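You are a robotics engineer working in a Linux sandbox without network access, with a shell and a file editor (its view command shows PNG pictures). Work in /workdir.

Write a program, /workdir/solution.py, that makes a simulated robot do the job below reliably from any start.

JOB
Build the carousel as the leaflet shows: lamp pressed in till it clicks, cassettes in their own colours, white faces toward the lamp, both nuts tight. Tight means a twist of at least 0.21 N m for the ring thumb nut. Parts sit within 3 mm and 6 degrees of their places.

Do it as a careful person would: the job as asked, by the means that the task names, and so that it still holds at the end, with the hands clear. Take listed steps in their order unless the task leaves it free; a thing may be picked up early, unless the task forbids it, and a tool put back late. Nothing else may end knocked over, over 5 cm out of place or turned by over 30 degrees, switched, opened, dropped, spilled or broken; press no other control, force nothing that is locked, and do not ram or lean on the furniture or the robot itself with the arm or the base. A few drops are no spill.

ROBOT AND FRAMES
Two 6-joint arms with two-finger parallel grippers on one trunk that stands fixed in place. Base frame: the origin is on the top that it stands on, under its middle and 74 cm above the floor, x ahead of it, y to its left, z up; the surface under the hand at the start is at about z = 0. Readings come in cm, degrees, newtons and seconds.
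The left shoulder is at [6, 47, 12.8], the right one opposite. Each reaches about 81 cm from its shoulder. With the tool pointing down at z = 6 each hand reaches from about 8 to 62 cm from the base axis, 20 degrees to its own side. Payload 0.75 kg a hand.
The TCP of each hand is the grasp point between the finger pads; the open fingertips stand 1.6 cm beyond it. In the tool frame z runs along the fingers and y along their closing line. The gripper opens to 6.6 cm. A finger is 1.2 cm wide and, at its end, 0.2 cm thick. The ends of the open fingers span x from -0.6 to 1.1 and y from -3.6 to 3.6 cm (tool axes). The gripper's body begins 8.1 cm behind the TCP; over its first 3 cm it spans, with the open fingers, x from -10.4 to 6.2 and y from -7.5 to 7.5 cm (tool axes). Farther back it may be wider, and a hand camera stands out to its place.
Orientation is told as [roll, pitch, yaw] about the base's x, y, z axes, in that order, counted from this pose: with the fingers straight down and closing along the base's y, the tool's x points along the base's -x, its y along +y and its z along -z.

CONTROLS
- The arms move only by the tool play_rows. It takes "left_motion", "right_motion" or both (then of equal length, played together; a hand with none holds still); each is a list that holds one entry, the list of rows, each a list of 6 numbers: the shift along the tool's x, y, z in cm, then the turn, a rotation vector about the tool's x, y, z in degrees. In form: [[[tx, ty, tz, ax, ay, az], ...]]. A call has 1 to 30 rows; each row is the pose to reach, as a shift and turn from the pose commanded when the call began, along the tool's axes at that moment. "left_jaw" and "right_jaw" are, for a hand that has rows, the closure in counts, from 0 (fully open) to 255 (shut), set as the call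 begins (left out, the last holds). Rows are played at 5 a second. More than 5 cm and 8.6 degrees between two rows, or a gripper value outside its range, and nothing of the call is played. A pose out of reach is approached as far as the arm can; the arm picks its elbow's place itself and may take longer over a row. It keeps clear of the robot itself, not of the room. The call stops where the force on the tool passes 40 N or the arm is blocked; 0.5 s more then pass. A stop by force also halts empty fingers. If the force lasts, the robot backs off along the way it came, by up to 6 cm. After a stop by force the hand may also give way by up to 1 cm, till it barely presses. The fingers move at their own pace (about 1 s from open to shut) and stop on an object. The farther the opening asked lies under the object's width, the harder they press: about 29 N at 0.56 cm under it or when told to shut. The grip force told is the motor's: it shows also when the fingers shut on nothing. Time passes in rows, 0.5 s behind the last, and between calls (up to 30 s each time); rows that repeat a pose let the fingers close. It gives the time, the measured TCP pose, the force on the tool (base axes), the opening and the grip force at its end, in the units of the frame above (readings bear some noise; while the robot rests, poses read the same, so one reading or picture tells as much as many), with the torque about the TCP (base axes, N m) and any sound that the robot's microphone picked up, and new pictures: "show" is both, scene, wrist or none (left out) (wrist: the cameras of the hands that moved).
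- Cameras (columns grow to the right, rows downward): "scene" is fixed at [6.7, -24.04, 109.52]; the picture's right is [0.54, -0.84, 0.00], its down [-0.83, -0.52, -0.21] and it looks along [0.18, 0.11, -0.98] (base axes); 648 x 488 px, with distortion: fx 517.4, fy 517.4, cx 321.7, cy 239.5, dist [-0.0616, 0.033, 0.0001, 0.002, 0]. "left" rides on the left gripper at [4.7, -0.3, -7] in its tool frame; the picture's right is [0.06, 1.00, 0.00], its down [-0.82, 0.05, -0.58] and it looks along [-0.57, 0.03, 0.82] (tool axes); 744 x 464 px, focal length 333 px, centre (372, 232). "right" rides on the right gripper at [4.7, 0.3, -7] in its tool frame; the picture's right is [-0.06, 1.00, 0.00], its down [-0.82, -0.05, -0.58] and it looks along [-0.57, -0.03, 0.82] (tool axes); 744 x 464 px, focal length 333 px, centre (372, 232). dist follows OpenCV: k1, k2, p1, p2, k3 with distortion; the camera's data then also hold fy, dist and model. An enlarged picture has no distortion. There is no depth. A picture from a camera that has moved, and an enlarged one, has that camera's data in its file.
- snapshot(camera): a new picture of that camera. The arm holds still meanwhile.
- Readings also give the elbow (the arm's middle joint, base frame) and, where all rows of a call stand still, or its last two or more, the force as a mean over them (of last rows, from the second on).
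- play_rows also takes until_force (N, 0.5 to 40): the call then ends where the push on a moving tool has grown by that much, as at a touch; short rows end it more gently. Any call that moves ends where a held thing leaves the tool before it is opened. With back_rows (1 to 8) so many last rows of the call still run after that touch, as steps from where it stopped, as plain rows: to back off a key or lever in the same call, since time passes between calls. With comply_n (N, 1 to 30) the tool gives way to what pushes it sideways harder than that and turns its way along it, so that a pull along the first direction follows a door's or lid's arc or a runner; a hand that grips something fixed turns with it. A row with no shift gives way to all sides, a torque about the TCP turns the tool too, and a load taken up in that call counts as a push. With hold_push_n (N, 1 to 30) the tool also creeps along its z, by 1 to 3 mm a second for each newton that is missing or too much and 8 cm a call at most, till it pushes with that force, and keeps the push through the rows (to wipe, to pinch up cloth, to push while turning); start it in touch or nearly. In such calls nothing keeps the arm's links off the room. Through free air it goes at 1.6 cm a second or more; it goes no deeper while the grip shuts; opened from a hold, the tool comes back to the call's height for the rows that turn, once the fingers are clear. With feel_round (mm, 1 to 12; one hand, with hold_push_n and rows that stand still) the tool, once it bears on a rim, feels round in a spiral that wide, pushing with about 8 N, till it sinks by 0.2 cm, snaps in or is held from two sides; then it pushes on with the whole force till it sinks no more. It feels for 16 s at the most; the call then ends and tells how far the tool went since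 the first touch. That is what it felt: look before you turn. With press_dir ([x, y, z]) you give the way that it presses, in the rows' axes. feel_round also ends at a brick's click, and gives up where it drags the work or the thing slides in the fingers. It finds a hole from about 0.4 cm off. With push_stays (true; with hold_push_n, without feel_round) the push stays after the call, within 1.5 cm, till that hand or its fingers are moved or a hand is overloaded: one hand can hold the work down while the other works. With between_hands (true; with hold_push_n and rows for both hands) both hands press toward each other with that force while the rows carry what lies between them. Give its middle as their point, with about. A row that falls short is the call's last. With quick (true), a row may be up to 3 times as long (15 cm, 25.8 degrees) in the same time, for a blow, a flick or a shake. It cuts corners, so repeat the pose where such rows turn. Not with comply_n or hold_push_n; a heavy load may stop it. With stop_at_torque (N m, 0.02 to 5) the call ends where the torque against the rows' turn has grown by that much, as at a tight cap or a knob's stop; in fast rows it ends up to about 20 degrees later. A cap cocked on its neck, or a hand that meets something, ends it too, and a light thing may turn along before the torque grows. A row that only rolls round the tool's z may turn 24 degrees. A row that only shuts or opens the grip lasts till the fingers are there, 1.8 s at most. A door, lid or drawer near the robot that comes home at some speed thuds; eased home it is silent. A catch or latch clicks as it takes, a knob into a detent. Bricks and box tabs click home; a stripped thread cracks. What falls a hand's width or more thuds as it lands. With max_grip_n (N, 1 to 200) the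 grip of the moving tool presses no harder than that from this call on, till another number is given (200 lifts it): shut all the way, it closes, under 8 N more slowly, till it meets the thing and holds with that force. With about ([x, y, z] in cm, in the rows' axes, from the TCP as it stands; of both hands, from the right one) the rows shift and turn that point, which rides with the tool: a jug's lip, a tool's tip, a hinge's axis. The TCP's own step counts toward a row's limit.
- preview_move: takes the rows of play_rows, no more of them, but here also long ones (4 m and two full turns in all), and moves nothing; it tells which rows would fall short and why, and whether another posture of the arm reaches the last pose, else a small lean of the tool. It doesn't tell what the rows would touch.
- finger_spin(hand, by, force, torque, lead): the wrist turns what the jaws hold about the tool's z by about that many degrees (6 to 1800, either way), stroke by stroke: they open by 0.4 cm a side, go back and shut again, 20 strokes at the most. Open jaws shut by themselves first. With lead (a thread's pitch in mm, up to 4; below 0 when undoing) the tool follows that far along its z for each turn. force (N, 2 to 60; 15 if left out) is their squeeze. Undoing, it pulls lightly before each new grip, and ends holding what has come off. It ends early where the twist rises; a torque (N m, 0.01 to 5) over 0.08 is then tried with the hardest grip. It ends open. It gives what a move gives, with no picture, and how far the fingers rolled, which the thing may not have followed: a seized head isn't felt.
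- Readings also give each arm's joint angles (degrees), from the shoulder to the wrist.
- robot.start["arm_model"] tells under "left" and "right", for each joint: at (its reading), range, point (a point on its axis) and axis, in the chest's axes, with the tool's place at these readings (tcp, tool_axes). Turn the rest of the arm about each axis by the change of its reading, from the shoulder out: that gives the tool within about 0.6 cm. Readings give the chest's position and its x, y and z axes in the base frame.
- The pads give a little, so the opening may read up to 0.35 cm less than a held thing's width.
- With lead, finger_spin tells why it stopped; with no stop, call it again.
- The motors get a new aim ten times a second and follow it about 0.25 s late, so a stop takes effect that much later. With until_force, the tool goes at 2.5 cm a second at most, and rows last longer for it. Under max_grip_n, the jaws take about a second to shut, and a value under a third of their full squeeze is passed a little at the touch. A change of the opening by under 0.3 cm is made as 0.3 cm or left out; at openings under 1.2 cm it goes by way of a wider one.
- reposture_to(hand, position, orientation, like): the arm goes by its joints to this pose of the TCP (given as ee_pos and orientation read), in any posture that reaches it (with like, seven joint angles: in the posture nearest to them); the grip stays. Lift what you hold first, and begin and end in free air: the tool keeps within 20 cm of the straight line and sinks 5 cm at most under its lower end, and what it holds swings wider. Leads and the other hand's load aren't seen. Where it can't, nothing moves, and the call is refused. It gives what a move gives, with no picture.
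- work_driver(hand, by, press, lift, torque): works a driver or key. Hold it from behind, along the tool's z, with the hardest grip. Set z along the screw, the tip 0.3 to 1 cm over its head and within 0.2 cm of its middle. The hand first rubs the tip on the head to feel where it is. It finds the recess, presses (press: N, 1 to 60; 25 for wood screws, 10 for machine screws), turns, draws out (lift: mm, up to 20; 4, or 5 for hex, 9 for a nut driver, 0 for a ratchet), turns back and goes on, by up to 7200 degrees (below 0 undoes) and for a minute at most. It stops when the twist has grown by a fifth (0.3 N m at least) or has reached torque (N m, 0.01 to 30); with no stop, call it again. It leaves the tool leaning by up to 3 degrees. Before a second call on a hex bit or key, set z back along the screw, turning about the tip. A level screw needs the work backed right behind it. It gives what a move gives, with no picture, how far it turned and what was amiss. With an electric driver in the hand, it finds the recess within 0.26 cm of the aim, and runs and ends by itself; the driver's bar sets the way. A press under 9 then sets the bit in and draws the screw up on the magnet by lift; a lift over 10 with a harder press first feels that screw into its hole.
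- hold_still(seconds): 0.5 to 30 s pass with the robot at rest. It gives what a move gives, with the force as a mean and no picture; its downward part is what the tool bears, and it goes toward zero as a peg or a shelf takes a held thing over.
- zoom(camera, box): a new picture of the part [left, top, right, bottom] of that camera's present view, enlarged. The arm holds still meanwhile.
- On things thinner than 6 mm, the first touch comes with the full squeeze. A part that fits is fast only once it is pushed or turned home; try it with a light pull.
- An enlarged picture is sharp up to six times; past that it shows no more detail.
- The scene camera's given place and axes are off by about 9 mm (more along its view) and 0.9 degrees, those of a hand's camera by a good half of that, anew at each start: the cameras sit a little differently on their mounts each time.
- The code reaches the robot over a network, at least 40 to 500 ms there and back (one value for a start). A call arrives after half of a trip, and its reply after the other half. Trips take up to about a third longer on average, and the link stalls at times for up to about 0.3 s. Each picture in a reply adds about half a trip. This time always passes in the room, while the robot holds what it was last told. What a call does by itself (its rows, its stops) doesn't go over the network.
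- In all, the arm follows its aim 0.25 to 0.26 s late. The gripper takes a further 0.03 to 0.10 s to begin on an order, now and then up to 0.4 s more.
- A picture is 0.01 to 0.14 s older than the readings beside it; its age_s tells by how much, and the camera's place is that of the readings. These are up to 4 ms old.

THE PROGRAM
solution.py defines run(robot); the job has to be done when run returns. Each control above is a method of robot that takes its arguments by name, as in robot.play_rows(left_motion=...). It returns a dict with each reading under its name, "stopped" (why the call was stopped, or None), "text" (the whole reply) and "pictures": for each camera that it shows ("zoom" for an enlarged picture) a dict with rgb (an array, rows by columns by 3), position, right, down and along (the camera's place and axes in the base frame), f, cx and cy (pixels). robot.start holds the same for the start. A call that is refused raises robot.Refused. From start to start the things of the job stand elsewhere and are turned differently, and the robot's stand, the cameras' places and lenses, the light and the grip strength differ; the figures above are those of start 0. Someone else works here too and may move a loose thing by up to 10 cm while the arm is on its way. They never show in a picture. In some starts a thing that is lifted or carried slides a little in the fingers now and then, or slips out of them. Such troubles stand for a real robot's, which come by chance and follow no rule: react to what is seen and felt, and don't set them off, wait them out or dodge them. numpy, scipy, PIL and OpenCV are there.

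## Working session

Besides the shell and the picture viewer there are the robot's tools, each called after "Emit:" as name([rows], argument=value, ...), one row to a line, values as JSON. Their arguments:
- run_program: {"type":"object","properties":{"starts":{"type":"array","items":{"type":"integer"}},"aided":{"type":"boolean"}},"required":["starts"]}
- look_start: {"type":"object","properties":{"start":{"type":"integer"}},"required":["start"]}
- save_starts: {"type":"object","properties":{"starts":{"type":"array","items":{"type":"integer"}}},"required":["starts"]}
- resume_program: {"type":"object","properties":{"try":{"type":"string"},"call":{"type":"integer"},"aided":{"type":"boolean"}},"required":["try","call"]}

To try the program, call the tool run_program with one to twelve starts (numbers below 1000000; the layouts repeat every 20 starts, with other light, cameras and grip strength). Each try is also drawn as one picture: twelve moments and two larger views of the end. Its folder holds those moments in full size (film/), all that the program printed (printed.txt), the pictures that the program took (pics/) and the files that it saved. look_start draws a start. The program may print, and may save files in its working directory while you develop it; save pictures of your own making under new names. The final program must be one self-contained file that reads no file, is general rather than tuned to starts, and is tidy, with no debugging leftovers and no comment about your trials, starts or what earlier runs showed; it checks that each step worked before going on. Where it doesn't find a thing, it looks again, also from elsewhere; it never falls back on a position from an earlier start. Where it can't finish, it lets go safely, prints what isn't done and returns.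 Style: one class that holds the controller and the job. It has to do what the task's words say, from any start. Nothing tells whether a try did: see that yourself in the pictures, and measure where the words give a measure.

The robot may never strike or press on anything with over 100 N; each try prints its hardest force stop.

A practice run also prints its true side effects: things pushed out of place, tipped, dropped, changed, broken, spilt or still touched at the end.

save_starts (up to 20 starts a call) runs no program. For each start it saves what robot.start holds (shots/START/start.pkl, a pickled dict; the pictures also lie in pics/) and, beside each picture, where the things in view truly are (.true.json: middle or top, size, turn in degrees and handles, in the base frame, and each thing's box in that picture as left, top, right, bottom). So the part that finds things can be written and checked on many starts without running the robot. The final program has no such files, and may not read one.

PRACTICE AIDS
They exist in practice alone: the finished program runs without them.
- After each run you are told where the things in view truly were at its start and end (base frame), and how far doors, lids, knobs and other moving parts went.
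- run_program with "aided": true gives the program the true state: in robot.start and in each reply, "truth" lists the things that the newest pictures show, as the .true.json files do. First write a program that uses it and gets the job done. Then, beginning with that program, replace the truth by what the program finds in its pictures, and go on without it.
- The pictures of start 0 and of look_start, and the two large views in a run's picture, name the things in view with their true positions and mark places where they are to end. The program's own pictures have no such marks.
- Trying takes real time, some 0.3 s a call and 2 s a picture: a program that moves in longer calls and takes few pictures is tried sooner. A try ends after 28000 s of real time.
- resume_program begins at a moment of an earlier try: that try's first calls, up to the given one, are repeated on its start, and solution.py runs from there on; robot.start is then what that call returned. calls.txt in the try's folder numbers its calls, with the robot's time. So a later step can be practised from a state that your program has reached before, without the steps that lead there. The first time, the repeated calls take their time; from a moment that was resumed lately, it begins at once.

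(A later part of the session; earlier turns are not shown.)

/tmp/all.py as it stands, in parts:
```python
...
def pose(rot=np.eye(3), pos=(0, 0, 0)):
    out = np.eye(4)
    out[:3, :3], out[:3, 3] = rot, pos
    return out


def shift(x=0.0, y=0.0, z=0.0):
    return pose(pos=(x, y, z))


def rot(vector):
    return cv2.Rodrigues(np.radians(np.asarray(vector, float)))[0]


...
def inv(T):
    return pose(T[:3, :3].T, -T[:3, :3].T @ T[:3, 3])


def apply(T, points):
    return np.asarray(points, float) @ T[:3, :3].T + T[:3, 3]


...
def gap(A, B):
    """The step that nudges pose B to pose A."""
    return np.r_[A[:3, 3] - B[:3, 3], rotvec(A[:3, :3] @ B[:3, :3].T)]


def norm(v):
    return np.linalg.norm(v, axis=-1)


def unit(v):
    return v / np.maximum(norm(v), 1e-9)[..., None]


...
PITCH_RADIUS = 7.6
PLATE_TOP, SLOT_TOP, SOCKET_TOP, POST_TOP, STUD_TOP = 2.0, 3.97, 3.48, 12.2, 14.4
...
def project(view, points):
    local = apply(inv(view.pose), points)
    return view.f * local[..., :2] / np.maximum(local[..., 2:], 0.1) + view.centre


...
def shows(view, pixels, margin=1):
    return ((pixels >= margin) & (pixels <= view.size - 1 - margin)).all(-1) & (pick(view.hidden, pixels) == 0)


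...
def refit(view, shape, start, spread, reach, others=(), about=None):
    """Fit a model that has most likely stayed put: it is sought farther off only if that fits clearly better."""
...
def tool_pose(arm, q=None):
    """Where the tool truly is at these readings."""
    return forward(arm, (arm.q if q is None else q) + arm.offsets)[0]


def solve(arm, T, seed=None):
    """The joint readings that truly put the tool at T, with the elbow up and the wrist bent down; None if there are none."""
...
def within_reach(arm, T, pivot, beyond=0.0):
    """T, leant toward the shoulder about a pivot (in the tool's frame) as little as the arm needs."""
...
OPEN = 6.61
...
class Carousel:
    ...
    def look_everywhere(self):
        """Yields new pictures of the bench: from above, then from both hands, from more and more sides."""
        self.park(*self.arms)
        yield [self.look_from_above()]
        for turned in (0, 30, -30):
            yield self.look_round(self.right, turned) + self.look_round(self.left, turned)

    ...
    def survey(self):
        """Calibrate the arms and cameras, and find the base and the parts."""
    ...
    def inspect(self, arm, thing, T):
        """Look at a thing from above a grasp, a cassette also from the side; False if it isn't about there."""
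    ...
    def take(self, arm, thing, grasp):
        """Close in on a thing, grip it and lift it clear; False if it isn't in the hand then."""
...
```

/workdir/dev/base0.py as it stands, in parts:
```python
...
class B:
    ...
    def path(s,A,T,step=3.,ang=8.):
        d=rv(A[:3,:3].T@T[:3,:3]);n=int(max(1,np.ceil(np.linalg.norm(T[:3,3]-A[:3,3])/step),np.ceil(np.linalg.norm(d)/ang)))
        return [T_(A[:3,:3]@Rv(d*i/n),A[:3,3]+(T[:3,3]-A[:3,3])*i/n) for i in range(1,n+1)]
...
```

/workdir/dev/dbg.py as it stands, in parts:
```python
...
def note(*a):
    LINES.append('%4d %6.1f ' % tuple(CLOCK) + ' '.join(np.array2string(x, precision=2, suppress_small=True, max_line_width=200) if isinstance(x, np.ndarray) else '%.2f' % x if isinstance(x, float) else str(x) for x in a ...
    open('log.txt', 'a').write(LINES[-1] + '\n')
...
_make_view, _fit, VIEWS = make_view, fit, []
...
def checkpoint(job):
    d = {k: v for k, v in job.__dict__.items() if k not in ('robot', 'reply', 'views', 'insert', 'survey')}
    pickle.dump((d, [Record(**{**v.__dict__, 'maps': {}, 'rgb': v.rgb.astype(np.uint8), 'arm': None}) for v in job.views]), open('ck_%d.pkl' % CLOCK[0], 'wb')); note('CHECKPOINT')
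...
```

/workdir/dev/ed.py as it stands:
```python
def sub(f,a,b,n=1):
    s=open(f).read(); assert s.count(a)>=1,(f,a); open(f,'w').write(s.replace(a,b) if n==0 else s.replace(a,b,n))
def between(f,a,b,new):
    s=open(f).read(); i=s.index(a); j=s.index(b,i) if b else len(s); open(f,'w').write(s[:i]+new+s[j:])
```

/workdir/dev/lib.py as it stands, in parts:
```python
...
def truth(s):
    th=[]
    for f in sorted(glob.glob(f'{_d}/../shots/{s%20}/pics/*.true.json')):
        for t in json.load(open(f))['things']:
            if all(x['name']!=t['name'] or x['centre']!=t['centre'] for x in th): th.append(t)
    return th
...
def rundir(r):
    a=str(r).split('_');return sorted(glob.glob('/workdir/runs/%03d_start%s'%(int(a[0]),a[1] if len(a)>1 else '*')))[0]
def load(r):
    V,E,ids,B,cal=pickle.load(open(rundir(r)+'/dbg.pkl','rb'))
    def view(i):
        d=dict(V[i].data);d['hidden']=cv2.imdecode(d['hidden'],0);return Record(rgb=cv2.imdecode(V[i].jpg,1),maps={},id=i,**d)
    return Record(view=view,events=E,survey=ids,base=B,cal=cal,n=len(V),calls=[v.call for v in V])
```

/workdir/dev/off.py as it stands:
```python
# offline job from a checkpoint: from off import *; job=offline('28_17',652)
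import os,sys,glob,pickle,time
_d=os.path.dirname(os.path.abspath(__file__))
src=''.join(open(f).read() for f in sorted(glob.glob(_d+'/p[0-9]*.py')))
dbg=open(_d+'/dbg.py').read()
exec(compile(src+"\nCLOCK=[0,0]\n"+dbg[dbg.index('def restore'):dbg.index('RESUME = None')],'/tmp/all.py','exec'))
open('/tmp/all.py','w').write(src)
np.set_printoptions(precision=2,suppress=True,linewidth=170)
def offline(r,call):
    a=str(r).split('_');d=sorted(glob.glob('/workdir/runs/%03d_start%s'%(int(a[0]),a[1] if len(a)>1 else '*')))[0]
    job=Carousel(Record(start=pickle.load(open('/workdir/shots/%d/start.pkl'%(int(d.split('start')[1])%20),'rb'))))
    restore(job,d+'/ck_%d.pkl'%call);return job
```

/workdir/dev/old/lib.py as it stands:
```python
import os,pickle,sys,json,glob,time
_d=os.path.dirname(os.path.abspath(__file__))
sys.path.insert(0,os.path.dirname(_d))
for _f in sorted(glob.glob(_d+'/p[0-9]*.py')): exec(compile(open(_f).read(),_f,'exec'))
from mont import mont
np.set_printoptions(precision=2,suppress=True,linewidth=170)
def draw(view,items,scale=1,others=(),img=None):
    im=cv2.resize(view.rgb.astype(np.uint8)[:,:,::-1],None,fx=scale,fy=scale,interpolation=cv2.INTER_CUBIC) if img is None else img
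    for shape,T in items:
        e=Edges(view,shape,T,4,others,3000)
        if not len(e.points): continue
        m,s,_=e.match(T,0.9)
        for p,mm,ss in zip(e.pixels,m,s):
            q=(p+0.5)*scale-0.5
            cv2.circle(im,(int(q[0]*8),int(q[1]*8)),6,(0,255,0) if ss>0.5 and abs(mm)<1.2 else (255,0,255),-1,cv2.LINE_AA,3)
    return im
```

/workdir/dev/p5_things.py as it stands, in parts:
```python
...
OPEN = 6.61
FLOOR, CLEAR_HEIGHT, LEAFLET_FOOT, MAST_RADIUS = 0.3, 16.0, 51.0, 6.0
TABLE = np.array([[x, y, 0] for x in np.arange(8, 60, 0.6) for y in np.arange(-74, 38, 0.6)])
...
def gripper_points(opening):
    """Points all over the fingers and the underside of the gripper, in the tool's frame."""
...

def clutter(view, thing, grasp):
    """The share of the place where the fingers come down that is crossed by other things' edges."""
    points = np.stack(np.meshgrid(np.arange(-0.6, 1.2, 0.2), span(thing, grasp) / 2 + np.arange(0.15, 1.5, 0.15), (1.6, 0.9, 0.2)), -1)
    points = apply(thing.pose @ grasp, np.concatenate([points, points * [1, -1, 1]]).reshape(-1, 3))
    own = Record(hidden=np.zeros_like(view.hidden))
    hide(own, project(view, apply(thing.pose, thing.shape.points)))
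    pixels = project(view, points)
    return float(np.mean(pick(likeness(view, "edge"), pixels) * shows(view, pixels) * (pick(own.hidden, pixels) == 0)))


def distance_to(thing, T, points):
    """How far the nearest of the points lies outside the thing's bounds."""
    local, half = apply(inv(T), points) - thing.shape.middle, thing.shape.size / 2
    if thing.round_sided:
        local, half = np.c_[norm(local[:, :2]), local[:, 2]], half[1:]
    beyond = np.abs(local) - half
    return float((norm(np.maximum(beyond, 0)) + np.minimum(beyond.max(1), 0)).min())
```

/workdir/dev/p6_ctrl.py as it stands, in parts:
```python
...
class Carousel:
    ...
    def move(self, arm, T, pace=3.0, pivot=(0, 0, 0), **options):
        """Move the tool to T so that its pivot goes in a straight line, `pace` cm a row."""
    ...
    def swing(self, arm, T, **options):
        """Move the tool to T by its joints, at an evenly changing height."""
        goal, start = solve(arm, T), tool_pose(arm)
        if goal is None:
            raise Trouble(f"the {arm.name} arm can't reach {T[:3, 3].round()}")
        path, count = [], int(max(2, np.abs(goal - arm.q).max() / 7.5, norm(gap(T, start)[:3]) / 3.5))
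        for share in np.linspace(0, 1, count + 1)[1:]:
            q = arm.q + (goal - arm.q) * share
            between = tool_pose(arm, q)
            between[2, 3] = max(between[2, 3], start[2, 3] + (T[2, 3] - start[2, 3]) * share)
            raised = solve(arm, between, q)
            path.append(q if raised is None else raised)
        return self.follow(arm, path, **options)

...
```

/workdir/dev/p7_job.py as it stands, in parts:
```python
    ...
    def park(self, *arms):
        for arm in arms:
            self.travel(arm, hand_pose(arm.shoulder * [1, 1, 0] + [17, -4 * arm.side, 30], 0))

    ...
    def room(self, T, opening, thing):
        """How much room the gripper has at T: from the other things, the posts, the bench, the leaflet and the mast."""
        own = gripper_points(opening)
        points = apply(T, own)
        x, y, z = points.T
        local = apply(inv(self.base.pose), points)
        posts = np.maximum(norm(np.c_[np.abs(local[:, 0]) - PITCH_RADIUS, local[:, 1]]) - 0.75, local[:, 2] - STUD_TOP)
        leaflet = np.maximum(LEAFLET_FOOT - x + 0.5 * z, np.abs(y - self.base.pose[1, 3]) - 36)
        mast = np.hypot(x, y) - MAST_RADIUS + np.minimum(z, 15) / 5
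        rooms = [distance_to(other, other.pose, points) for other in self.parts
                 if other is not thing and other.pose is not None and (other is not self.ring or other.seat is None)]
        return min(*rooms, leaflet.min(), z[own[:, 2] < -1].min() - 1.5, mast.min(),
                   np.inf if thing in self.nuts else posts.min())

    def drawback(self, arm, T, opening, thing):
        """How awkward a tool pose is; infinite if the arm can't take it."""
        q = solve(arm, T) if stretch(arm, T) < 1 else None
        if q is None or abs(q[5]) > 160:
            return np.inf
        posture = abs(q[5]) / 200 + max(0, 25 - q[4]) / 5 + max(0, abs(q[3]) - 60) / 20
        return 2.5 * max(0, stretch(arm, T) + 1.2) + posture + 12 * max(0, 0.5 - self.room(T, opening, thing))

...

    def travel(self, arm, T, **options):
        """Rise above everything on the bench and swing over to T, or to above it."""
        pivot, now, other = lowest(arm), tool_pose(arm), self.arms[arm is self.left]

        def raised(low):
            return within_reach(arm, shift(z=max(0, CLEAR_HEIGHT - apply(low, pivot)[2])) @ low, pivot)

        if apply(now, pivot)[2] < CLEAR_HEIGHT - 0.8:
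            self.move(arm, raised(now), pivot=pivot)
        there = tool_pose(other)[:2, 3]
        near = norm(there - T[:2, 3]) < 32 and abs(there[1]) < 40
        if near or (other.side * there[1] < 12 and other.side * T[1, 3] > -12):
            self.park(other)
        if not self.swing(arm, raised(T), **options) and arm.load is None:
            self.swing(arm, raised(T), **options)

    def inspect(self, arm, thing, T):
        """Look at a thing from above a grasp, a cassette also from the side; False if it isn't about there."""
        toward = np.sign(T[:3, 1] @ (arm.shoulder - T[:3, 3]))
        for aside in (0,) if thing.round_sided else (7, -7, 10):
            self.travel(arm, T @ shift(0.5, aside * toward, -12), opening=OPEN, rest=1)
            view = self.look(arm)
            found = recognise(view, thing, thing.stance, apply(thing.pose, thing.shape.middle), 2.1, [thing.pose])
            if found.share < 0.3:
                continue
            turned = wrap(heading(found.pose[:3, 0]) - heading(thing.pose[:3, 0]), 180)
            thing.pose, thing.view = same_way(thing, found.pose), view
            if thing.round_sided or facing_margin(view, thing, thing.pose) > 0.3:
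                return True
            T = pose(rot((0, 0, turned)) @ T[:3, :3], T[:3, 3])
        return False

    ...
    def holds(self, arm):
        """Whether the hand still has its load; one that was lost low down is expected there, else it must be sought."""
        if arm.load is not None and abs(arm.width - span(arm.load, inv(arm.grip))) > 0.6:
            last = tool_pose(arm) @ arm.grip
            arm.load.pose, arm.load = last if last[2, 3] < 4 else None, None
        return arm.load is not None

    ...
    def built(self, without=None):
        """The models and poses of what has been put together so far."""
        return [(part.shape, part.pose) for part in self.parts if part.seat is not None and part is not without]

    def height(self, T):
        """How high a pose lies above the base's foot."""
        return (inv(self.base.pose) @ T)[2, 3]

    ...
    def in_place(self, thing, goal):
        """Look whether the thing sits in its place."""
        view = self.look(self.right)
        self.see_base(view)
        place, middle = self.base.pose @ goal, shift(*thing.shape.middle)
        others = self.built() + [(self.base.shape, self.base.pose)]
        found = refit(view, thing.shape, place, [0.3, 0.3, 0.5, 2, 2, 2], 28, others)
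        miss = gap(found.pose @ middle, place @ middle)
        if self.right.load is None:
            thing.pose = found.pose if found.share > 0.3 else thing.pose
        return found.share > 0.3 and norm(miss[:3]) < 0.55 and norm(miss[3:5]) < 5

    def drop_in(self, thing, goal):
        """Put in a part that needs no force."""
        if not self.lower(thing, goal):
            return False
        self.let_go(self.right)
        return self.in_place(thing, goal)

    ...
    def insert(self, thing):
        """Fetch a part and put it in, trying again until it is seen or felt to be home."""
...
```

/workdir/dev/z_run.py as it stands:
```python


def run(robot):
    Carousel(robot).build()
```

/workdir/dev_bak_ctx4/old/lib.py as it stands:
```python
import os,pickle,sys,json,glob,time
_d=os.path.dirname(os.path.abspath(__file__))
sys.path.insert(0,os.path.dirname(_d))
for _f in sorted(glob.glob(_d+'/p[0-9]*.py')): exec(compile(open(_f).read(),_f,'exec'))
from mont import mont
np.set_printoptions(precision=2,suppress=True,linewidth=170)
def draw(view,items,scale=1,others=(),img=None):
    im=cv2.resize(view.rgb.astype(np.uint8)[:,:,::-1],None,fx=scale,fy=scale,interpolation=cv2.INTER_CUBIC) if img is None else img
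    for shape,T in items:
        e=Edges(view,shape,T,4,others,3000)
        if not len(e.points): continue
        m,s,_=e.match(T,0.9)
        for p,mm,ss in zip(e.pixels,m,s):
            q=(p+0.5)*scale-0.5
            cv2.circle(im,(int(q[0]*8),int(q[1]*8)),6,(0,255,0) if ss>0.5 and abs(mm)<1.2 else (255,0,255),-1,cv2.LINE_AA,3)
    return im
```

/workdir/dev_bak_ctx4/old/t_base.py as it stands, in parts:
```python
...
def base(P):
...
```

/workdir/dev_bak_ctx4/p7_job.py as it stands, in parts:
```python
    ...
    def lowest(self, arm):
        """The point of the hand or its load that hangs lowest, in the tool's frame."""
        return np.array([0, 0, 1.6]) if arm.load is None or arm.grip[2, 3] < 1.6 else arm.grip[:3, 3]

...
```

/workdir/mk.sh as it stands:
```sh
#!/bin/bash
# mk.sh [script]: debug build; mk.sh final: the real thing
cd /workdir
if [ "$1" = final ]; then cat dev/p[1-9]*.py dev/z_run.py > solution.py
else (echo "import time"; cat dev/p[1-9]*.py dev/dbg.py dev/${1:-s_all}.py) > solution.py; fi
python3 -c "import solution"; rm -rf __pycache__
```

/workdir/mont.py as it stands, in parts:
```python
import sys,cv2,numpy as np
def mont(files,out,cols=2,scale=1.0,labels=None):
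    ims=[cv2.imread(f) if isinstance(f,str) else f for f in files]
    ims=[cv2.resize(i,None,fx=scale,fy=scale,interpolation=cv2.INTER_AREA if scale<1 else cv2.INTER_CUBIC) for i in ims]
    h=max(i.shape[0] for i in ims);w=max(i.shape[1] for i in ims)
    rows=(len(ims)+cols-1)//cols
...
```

```bash
cd /workdir; cat > /tmp/e.py <<'EOF'
import sys;sys.path.insert(0,'/workdir/dev')
from ed import *
import os;os.chdir('/workdir/dev')
sub('p5_things.py','FLOOR, CLEAR_HEIGHT, LEAFLET_FOOT, MAST_RADIUS = 0.3, 16.0, 51.0, 6.0','''FLOOR, CLEAR_HEIGHT, MAST_RADIUS = 0.3, 16.0, 6.0
LEAFLET = Record(x=51.0, y=-21.0, half_width=38.0, top=29.0)  # the room that is left to the leaflet behind the trays''')
sub('p5_things.py','''def clutter(view''','''def fixtures(points):
    """How far the points stay from the leaflet, and how far from the mast between the arms."""
    x, y, z = points.T
    beside = np.maximum(np.abs(y - LEAFLET.y) - LEAFLET.half_width, z - LEAFLET.top)
    return np.maximum(LEAFLET.x - x + z / 2, 2 * beside).min(), (np.hypot(x, y) + np.minimum(z, 15) / 5).min() - MAST_RADIUS


def kept_clear(arm, T):
    """T, drawn back or pushed forward if the hand or its load would come near the leaflet or the mast."""
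    points = gripper_points(arm.width)
    if arm.load is not None:
        points = np.r_[points, apply(arm.grip, arm.load.shape.points)]
    leaflet, mast = fixtures(apply(T, points))
    return shift(x=max(0, 2 - mast) - max(0, 3 - leaflet)) @ T


def raised(arm, T):
    """T, lifted above everything on the bench."""
    pivot = lowest(arm)
    return within_reach(arm, kept_clear(arm, shift(z=max(0, CLEAR_HEIGHT - apply(T, pivot)[2])) @ T), pivot)


def clutter(view''')
sub('p6_ctrl.py','raised = solve(arm, between, q)\n            path.append(q if raised is None else raised)','clear = solve(arm, kept_clear(arm, between), q)\n            path.append(q if clear is None else clear)')
sub('p6_ctrl.py','at an evenly changing height."""','at an evenly changing height and clear of the fixtures."""')
between('p7_job.py','        x, y, z = points.T\n','    def drawback','''        local = apply(inv(self.base.pose), points)
        posts = np.maximum(norm(np.c_[np.abs(local[:, 0]) - PITCH_RADIUS, local[:, 1]]) - 0.75, local[:, 2] - STUD_TOP)
        rooms = [distance_to(other, other.pose, points) for other in self.parts
                 if other is not thing and other.pose is not None and (other is not self.ring or other.seat is None)]
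        return min(*rooms, *fixtures(points), points[own[:, 2] < -1, 2].min() - 1.5, np.inf if thing in self.nuts else posts.min())

''')
between('p7_job.py','    def travel(','    def inspect','''    def rise(self, arm):
        """Go straight up until the hand and its load are above everything on the bench."""
        for _ in range(3):
            now, pivot = tool_pose(arm), lowest(arm)
            if apply(now, pivot)[2] > CLEAR_HEIGHT - 0.8 or self.move(arm, raised(arm, now), pivot=pivot):
                return
            self.holds(arm)

    def travel(self, arm, T, **options):
        """Rise and swing over to T, or to above it, with the other hand out of the way."""
        self.rise(arm)
        other = self.arms[arm is self.left]
        there = tool_pose(other)[:2, 3]
        near = norm(there - T[:2, 3]) < 32 and abs(there[1]) < 40
        if near or (other.side * there[1] < 12 and other.side * T[1, 3] > -12):
            self.park(other)
        if not self.swing(arm, raised(arm, T), **options) and not self.holds(arm):
            self.swing(arm, raised(arm, T), **options)

''')
between('p7_job.py','        place, middle = self.base.pose @ goal, shift(*thing.shape.middle)','    def drop_in','''        place, others = self.base.pose @ goal, self.built() + [(self.base.shape, self.base.pose)]
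        found = refit(view, thing.shape, place, [0.3, 0.3, 0.5, 0.05, 0.05, 2], 28, others)
        if self.right.load is None and found.share > 0.4:
            thing.pose = found.pose
        return found.share > 0.4 and norm(gap(found.pose, place)[:3]) < 0.45

''')
EOF
python3 /tmp/e.py; cat > /tmp/t.py <<'EOF'
import sys;sys.path.insert(0,'/workdir/dev')
from off import *
job=offline('29_19',352);a=job.right;print(a.wrist)
TR,arms=pickle.load(open('/workdir/runs/029_start19/trace.pkl','rb'))
Q={c:q for c,n,ok,aim,q,f,t in TR}
a.q=Q[368];a.width=3.15;a.load=job.cassettes[6];a.grip=pose(rot([-82.47,-89.85,53.49]),[4.81,0,3.29])
def follow(arm,path,**k):
    for q in path:
        T=tool_pose(arm,q);pts=np.r_[gripper_points(3.15),apply(a.grip,a.load.shape.points)];print(q.round(),T[:3,3].round(1),np.round(fixtures(apply(T,pts)),1))
job.follow=follow
job.swing(a,raised(a,tool_pose(a,Q[370])))
EOF
python3 /tmp/t.py
```

```text
[ -0.02  -0.01 -19.98]
[-20.  43.  39.  15. 119.  24.] [ 51.8 -59.4  17.5] [ 3.2 69.9]
[-17.  38.  49.  16. 115.  15.] [ 51.  -55.2  17.7] [ 3.  66.1]
[-14.  25.  70.  16. 108.   3.] [ 46.3 -50.9  17.9] [ 3.  59.9]
[ -9.  25.  71.  19. 108.  -4.] [ 46.3 -46.7  18.2] [ 3.  56.9]
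[ -4.  24.  73.  21. 108. -10.] [ 45.6 -42.4  18.4] [ 3.  53.7]
[  2.  24.  72.  23. 108. -17.] [ 45.3 -38.2  18.6] [ 3.  51.1]
[  7.  27.  68.  26. 110. -23.] [ 45.5 -34.1  18.8] [ 3. 49.]
[ 11.  32.  61.  29. 113. -28.] [ 46.1 -30.1  19. ] [ 3.  47.6]
[ 15.  39.  49.  32. 117. -32.] [ 47.1 -26.3  19.3] [ 3.  46.8]
[ 19.  44.  40.  35. 121. -36.] [ 46.6 -22.6  19.5] [ 3.7 45. ]
[ 24.  44.  41.  38. 121. -43.] [ 44.4 -19.1  19.7] [ 5.7 42. ]
[ 28.  44.  41.  40. 121. -50.] [ 41.8 -15.9  19.9] [ 8.3 38.8]
[ 33.  45.  41.  42. 120. -56.] [ 39.  -12.8  20.2] [10.3 35.6]
[ 37.  45.  42.  44. 120. -63.] [ 35.9 -10.1  20.4] [12.7 32.1]
[ 41.  45.  43.  46. 120. -70.] [32.7 -7.6 20.6] [14.9 28.3]
[ 46.  45.  43.  48. 120. -77.] [29.2 -5.4 20.8] [17.5 24.4]
[ 50.  45.  44.  51. 120. -84.] [25.6 -3.6 21.1] [20.6 20.6]
[ 55.  45.  44.  53. 120. -91.] [21.9 -2.  21.3] [23.8 16.9]
[ 59.  45.  45.  55. 120. -99.] [18.1 -0.8 21.5] [27.  13.2]
[  63.   45.   46.   57.  120. -106.] [14.2  0.1 21.7] [30.5  9.6]
```

```bash
cd /workdir; cat > dev/s_drops.py <<'EOF'
def script(job):
    job.survey()
    rng = np.random.default_rng(int(abs(job.base.pose[0, 3]) * 10))
    for thing in [job.lamp, job.sleeve, *job.nuts, job.cassettes[1], job.cassettes[2], job.ring]:
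        plan = job.plan(thing, thing.pose, job.arms)
        if plan.arm is None or not job.inspect(plan.arm, thing, thing.pose @ plan.grasp): continue
        plan = job.plan(thing, thing.pose, [plan.arm]); arm = plan.arm
        if not job.take(arm, thing, plan.grasp): continue
        h = rng.uniform(2, 12)
        T = within_reach(arm, shift(z=h) @ tool_pose(arm), lowest(arm))
        job.move(arm, T, pivot=lowest(arm))
        way = unit(np.array([25, -15, 0]) - T[:3, 3] * [1, 1, 0]) * [1, 0, 0]
        note('DROP', thing.name, h)
        job.move(arm, within_reach(arm, shift(-4, 0, 5) @ T, lowest(arm)), 1.5, opening=OPEN)
        arm.load = thing.pose = None
        job.rise(arm)
    checkpoint(job)
    note('VIEWS from', len(VIEWS))
    for more in job.look_everywhere(): pass
    note('TRUTH'); pickle.dump(job.robot.snapshot(camera='scene').get('truth'), open('truth.pkl', 'wb'))
EOF
./mk.sh s_drops
```

```text
(no output)
```

Emit:
run_program(starts=[21,22,24,25], aided=true)

```text
start 21: the program ran to its end; ended at 297 s after 212 calls; force stops 0; side effects: none; picture: runs/030_start21/film.png
truly, at the start (base frame, cm): carousel base middle [34.0, -20.7, 7.2], turned -97.0 degrees; red strip cassette middle [25.4, 6.0, 5.5], turned 31.0 degrees; orange strip cassette middle [48.0, -51.2, 5.5], turned -72.0 degrees; yellow strip cassette middle [45.2, 14.6, 5.5], turned 79.0 degrees; green strip cassette middle [47.5, -55.6, 5.6], turned -32.0 degrees; teal strip cassette middle [48.4, -42.3, 5.5], turned -88.0 degrees; blue strip cassette middle [33.8, 19.5, 5.0], turned 176.0 degrees; purple strip cassette middle [44.8, -45.0, 5.5], turned -90.0 degrees; brown strip cassette middle [36.5, -5.5, 5.5], turned -171.0 degrees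; filter sleeve middle [37.7, 10.9, 6.1], turned -139.0 degrees; carousel top ring middle [33.2, -53.5, 2.5], turned -173.0 degrees; arc lamp middle [43.3, -0.4, 5.7], turned -91.0 degrees; ring thumb nut middle [25.6, 15.3, 1.4], turned 0.0 degrees; ring thumb nut middle [25.7, -2.8, 1.4], turned -118.0 degrees; lamp tray middle [34.9, 5.7, 1.1], turned -91.0 degrees; light carousel leaflet middle [62.6, -19.6, 13.3], turned -91.0 degrees
truly, at the end (base frame, cm): carousel base middle [34.0, -20.7, 7.2], turned -97.0 degrees; red strip cassette middle [25.4, 6.0, 5.5], turned 31.0 degrees; orange strip cassette middle [48.0, -51.2, 5.5], turned -72.0 degrees; yellow strip cassette middle [45.2, 14.6, 5.5], turned 79.0 degrees; green strip cassette middle [47.4, -55.6, 5.5], turned -34.0 degrees; teal strip cassette middle [48.4, -42.3, 5.5], turned -88.0 degrees; blue strip cassette middle [38.3, 24.5, 0.6], turned 98.0 degrees; purple strip cassette middle [45.6, -45.1, 5.8], turned -90.0 degrees; brown strip cassette middle [36.5, -5.5, 5.5], turned -171.0 degrees; filter sleeve middle [37.3, 11.0, 6.1], turned -135.0 degrees; carousel top ring middle [33.1, -53.5, 2.5], turned -173.0 degrees; arc lamp middle [42.8, 5.0, 2.4], turned 177.0 degrees; ring thumb nut middle [25.5, 15.4, 1.4], turned 0.0 degrees; ring thumb nut middle [25.4, -2.9, 1.4], turned -118.0 degrees; ring tray middle [35.0, -48.0, 1.1], turned -90.0 degrees; teal test t-shirt middle [50.0, 35.6, 2.8], its own corners (two of the hem, then the upper outer ends) [[56.3, 33.8, 0.2], [53.4, 42.5, 0.2], [50.4, 45.2, 0.1], [54.4, 27.4, 0.1]], the middle of its top edge [40.0, 37.7, 0.2], 20% lying open

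start 22: the program ran to its end; ended at 305 s after 205 calls; force stops 0; side effects: none; picture: runs/030_start22/film.png
truly, at the start (base frame, cm): carousel base middle [26.1, -25.5, 7.2], turned -10.0 degrees; red strip cassette middle [22.3, 5.8, 5.5], turned 73.0 degrees; orange strip cassette middle [44.8, -56.0, 5.5], turned -90.0 degrees; yellow strip cassette middle [36.9, 7.2, 5.5], turned -165.0 degrees; green strip cassette middle [44.8, -44.0, 5.5], turned -90.0 degrees; teal strip cassette middle [44.8, -62.0, 5.5], turned -90.0 degrees; blue strip cassette middle [35.6, -7.6, 5.5], turned -105.0 degrees; purple strip cassette middle [47.3, -49.6, 5.5], turned -81.0 degrees; brown strip cassette middle [29.1, 3.1, 5.5], turned 42.0 degrees; filter sleeve middle [22.5, -0.6, 6.1], turned -8.0 degrees; carousel top ring middle [29.8, -55.6, 2.4], turned 12.0 degrees; arc lamp middle [42.8, -4.6, 5.7], turned -90.0 degrees; ring thumb nut middle [27.2, 8.8, 1.4], turned -15.0 degrees; ring thumb nut middle [27.6, -8.1, 1.4], turned 174.0 degrees; lamp tray middle [34.3, 1.3, 1.1], turned -90.0 degrees; light carousel leaflet middle [61.1, -24.3, 13.3], turned -91.0 degrees
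truly, at the end (base frame, cm): carousel base middle [26.1, -25.5, 7.2], turned -10.0 degrees; red strip cassette middle [22.3, 5.8, 5.5], turned 73.0 degrees; orange strip cassette middle [44.8, -56.0, 5.5], turned -90.0 degrees; yellow strip cassette middle [37.0, 7.2, 5.5], turned -165.0 degrees; green strip cassette middle [44.8, -44.0, 5.5], turned -90.0 degrees; teal strip cassette middle [44.8, -62.0, 5.5], turned -90.0 degrees; blue strip cassette middle [35.4, -7.8, 5.5], turned -104.0 degrees; purple strip cassette middle [47.3, -49.5, 5.5], turned -81.0 degrees; brown strip cassette middle [29.1, 3.1, 5.5], turned 41.0 degrees; filter sleeve middle [23.5, -0.6, 6.1], turned -17.0 degrees; carousel top ring middle [29.7, -55.5, 2.4], turned 12.0 degrees; arc lamp middle [42.8, -4.6, 5.7], turned -94.0 degrees; ring thumb nut middle [27.1, 9.0, 1.4], turned -16.0 degrees; ring thumb nut middle [27.6, -8.1, 1.4], turned 174.0 degrees; ring tray middle [35.0, -53.0, 1.1], turned -90.0 degrees; teal test t-shirt middle [50.0, 30.6, 2.8], its own corners (two of the hem, then the upper outer ends) [[56.3, 28.8, 0.2], [53.4, 37.5, 0.2], [50.4, 40.2, 0.1], [54.4, 22.4, 0.1]], the middle of its top edge [40.0, 32.7, 0.2], 20% lying open

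start 24: the program ran to its end; ended at 314 s after 209 calls; force stops 0; side effects: none; picture: runs/030_start24/film.png
truly, at the start (base frame, cm): carousel base middle [36.6, -20.7, 7.2], turned -172.0 degrees; red strip cassette middle [37.5, 10.7, 5.5], turned 117.0 degrees; orange strip cassette middle [44.8, -51.0, 5.5], turned -90.0 degrees; yellow strip cassette middle [24.2, 17.4, 5.5], turned -168.0 degrees; green strip cassette middle [47.9, -44.3, 5.5], turned 95.0 degrees; teal strip cassette middle [44.8, -57.0, 5.5], turned -90.0 degrees; blue strip cassette middle [28.7, 17.2, 5.5], turned 81.0 degrees; purple strip cassette middle [44.8, -45.0, 5.5], turned -90.0 degrees; brown strip cassette middle [25.1, 4.3, 5.5], turned 39.0 degrees; filter sleeve middle [44.2, 11.7, 6.1], turned -90.0 degrees; carousel top ring middle [30.5, -48.0, 2.5], turned -90.0 degrees; arc lamp middle [44.2, 0.7, 5.7], turned -90.0 degrees; ring thumb nut middle [30.7, 8.9, 1.4], turned 171.0 degrees; ring thumb nut middle [26.0, -1.7, 1.4], turned 134.0 degrees; lamp tray middle [35.7, 6.7, 1.1], turned -90.0 degrees; black dosing tube middle [53.2, -63.1, 0.3]
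truly, at the end (base frame, cm): carousel base middle [36.6, -20.7, 7.2], turned -172.0 degrees; red strip cassette middle [37.5, 10.7, 5.5], turned 117.0 degrees; orange strip cassette middle [44.9, -51.0, 5.5], turned -90.0 degrees; yellow strip cassette middle [24.2, 17.4, 5.5], turned -168.0 degrees; green strip cassette middle [48.0, -44.3, 5.5], turned 95.0 degrees; teal strip cassette middle [44.9, -57.0, 5.5], turned -90.0 degrees; blue strip cassette middle [28.5, 17.1, 5.5], turned 93.0 degrees; purple strip cassette middle [44.8, -41.0, 3.7], turned -85.0 degrees; brown strip cassette middle [25.1, 4.3, 5.5], turned 39.0 degrees; filter sleeve middle [44.3, 11.7, 6.1], turned -92.0 degrees; carousel top ring middle [30.7, -47.9, 2.5], turned -90.0 degrees; arc lamp middle [44.2, 0.7, 5.7], turned -93.0 degrees; ring thumb nut middle [30.7, 9.0, 1.4], turned 172.0 degrees; ring thumb nut middle [26.0, -1.8, 1.4], turned 134.0 degrees; ring tray middle [35.1, -48.0, 1.1], turned -90.0 degrees; teal test t-shirt middle [50.0, 35.6, 2.8], its own corners (two of the hem, then the upper outer ends) [[56.3, 33.8, 0.2], [53.4, 42.5, 0.2], [50.4, 45.2, 0.1], [54.4, 27.4, 0.1]], the middle of its top edge [40.0, 37.7, 0.2], 20% lying open

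start 25: the program ran to its end; ended at 372 s after 210 calls; force stops 0; side effects: none; picture: runs/030_start25/film.png
truly, at the start (base frame, cm): carousel base middle [27.6, -21.6, 7.2], turned -83.0 degrees; red strip cassette middle [36.4, 1.5, 5.5], turned -35.0 degrees; orange strip cassette middle [44.8, -51.0, 5.5], turned -90.0 degrees; yellow strip cassette middle [38.6, -4.6, 5.5], turned -103.0 degrees; green strip cassette middle [44.8, -39.0, 5.5], turned -90.0 degrees; teal strip cassette middle [44.8, -57.0, 5.5], turned -90.0 degrees; blue strip cassette middle [28.9, 7.6, 5.5], turned -86.0 degrees; purple strip cassette middle [44.8, -45.0, 5.5], turned -90.0 degrees; brown strip cassette middle [24.8, 17.2, 5.5], turned -157.0 degrees; filter sleeve middle [42.3, 11.4, 6.1], turned -88.0 degrees; carousel top ring middle [31.3, -59.4, 2.2], turned -161.0 degrees; arc lamp middle [42.7, 0.4, 5.7], turned -88.0 degrees; ring thumb nut middle [33.7, 13.3, 1.4], turned 49.0 degrees; ring thumb nut middle [23.9, 6.8, 1.4], turned -121.0 degrees; lamp tray middle [34.0, 6.1, 1.1], turned -88.0 degrees; light carousel leaflet middle [62.8, -17.2, 13.3], turned -89.0 degrees
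truly, at the end (base frame, cm): carousel base middle [27.6, -21.6, 7.2], turned -83.0 degrees; red strip cassette middle [36.4, 1.5, 5.5], turned -35.0 degrees; orange strip cassette middle [44.8, -51.0, 5.5], turned -90.0 degrees; yellow strip cassette middle [38.6, -4.6, 5.5], turned -103.0 degrees; green strip cassette middle [44.8, -39.0, 5.5], turned -90.0 degrees; teal strip cassette middle [44.8, -57.0, 5.5], turned -90.0 degrees; blue strip cassette middle [29.0, 7.6, 5.5], turned -85.0 degrees; purple strip cassette middle [44.8, -45.0, 5.5], turned -90.0 degrees; brown strip cassette middle [24.8, 17.2, 5.5], turned -157.0 degrees; filter sleeve middle [42.2, 11.4, 6.1], turned -89.0 degrees; carousel top ring middle [31.1, -59.3, 2.2], turned -161.0 degrees; arc lamp middle [42.7, 0.4, 5.7], turned -81.0 degrees; ring thumb nut middle [33.7, 13.2, 1.7], turned 58.0 degrees; ring thumb nut middle [24.2, 7.1, 1.4], turned -121.0 degrees; ring tray middle [35.0, -48.0, 1.1], turned -90.0 degrees; teal test t-shirt middle [50.0, 35.6, 2.8], its own corners (two of the hem, then the upper outer ends) [[56.3, 33.8, 0.2], [53.4, 42.5, 0.2], [50.4, 45.2, 0.1], [54.4, 27.4, 0.1]], the middle of its top edge [40.0, 37.7, 0.2], 20% lying open
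```

```bash
cd /workdir; grep -h "VIEWS from" runs/030_*/log.txt; cat > /tmp/t.py <<'EOF'
import sys;sys.path.insert(0,'/workdir/dev')
from lib import *
for r in ('30_21','30_24'):
    for t in pickle.load(open(rundir(r)+'/truth.pkl','rb')):
        if any(k in t['name'] for k in ('purple','arc lamp','blue')): print({k:v for k,v in t.items() if k not in('box',)})
ims=[]
for r,p in (('30_21',[42.8,5,2.4]),('30_21',[45.6,-45.1,5.8]),('30_24',[44.8,-41,3.7]),('30_25',[33.7,13.2,1.7])):
    L=load(r);best=[]
    for i in range(L.n-19,L.n):
        v=L.view(i);px=project(v,np.array([p]))
        if shows(v,px,60)[0]: best.append((norm(v.pose[:3,3]-p),i,px[0]))
    for d,i,px in sorted(best,key=lambda b:b[0])[:3]:
        v=L.view(i);ims.append(cv2.resize(cv2.getRectSubPix(v.rgb[:,:,::-1].copy(),(200,160),tuple(map(float,px))),None,fx=2,fy=2,interpolation=cv2.INTER_CUBIC))
cv2.imwrite('/workdir/v/a.jpg',np.vstack([np.hstack(ims[i:i+3]) for i in range(0,12,3)]))
EOF
rm -f v/a.jpg; python3 /tmp/t.py
```

```text
 166  230.7 VIEWS from 34
 159  236.8 VIEWS from 34
 163  243.3 VIEWS from 34
 164  288.9 VIEWS from 34
{'name': 'blue strip cassette', 'centre': [38.3, 24.5, 0.6], 'size': [3.2, 1.2, 10.0], 'yaw': 98.0, 'tilt': 90, 'foot_top_z': [0.0, 1.2]}
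{'name': 'purple strip cassette', 'centre': [45.6, -45.1, 5.8], 'size': [3.2, 1.2, 10.0], 'yaw': -90.0, 'tilt': 10, 'foot_top_z': [0.8, 10.9]}
{'name': 'arc lamp', 'centre': [42.8, 5.0, 2.4], 'size': [1.9, 1.9, 10.2], 'yaw': 177.0, 'tilt': 92, 'foot_top_z': [1.2, 3.6]}
{'name': 'blue strip cassette', 'centre': [28.5, 17.1, 5.5], 'size': [3.2, 1.2, 10.0], 'yaw': 93.0, 'tilt': 0, 'foot_top_z': [0.5, 10.5]}
{'name': 'purple strip cassette', 'centre': [44.8, -41.0, 3.7], 'size': [3.2, 1.2, 10.0], 'yaw': -85.0, 'tilt': 90, 'foot_top_z': [2.1, 5.3]}
{'name': 'arc lamp', 'centre': [44.2, 0.7, 5.7], 'size': [1.9, 1.9, 10.2], 'yaw': -93.0, 'tilt': 0, 'foot_top_z': [0.6, 10.8]}
```

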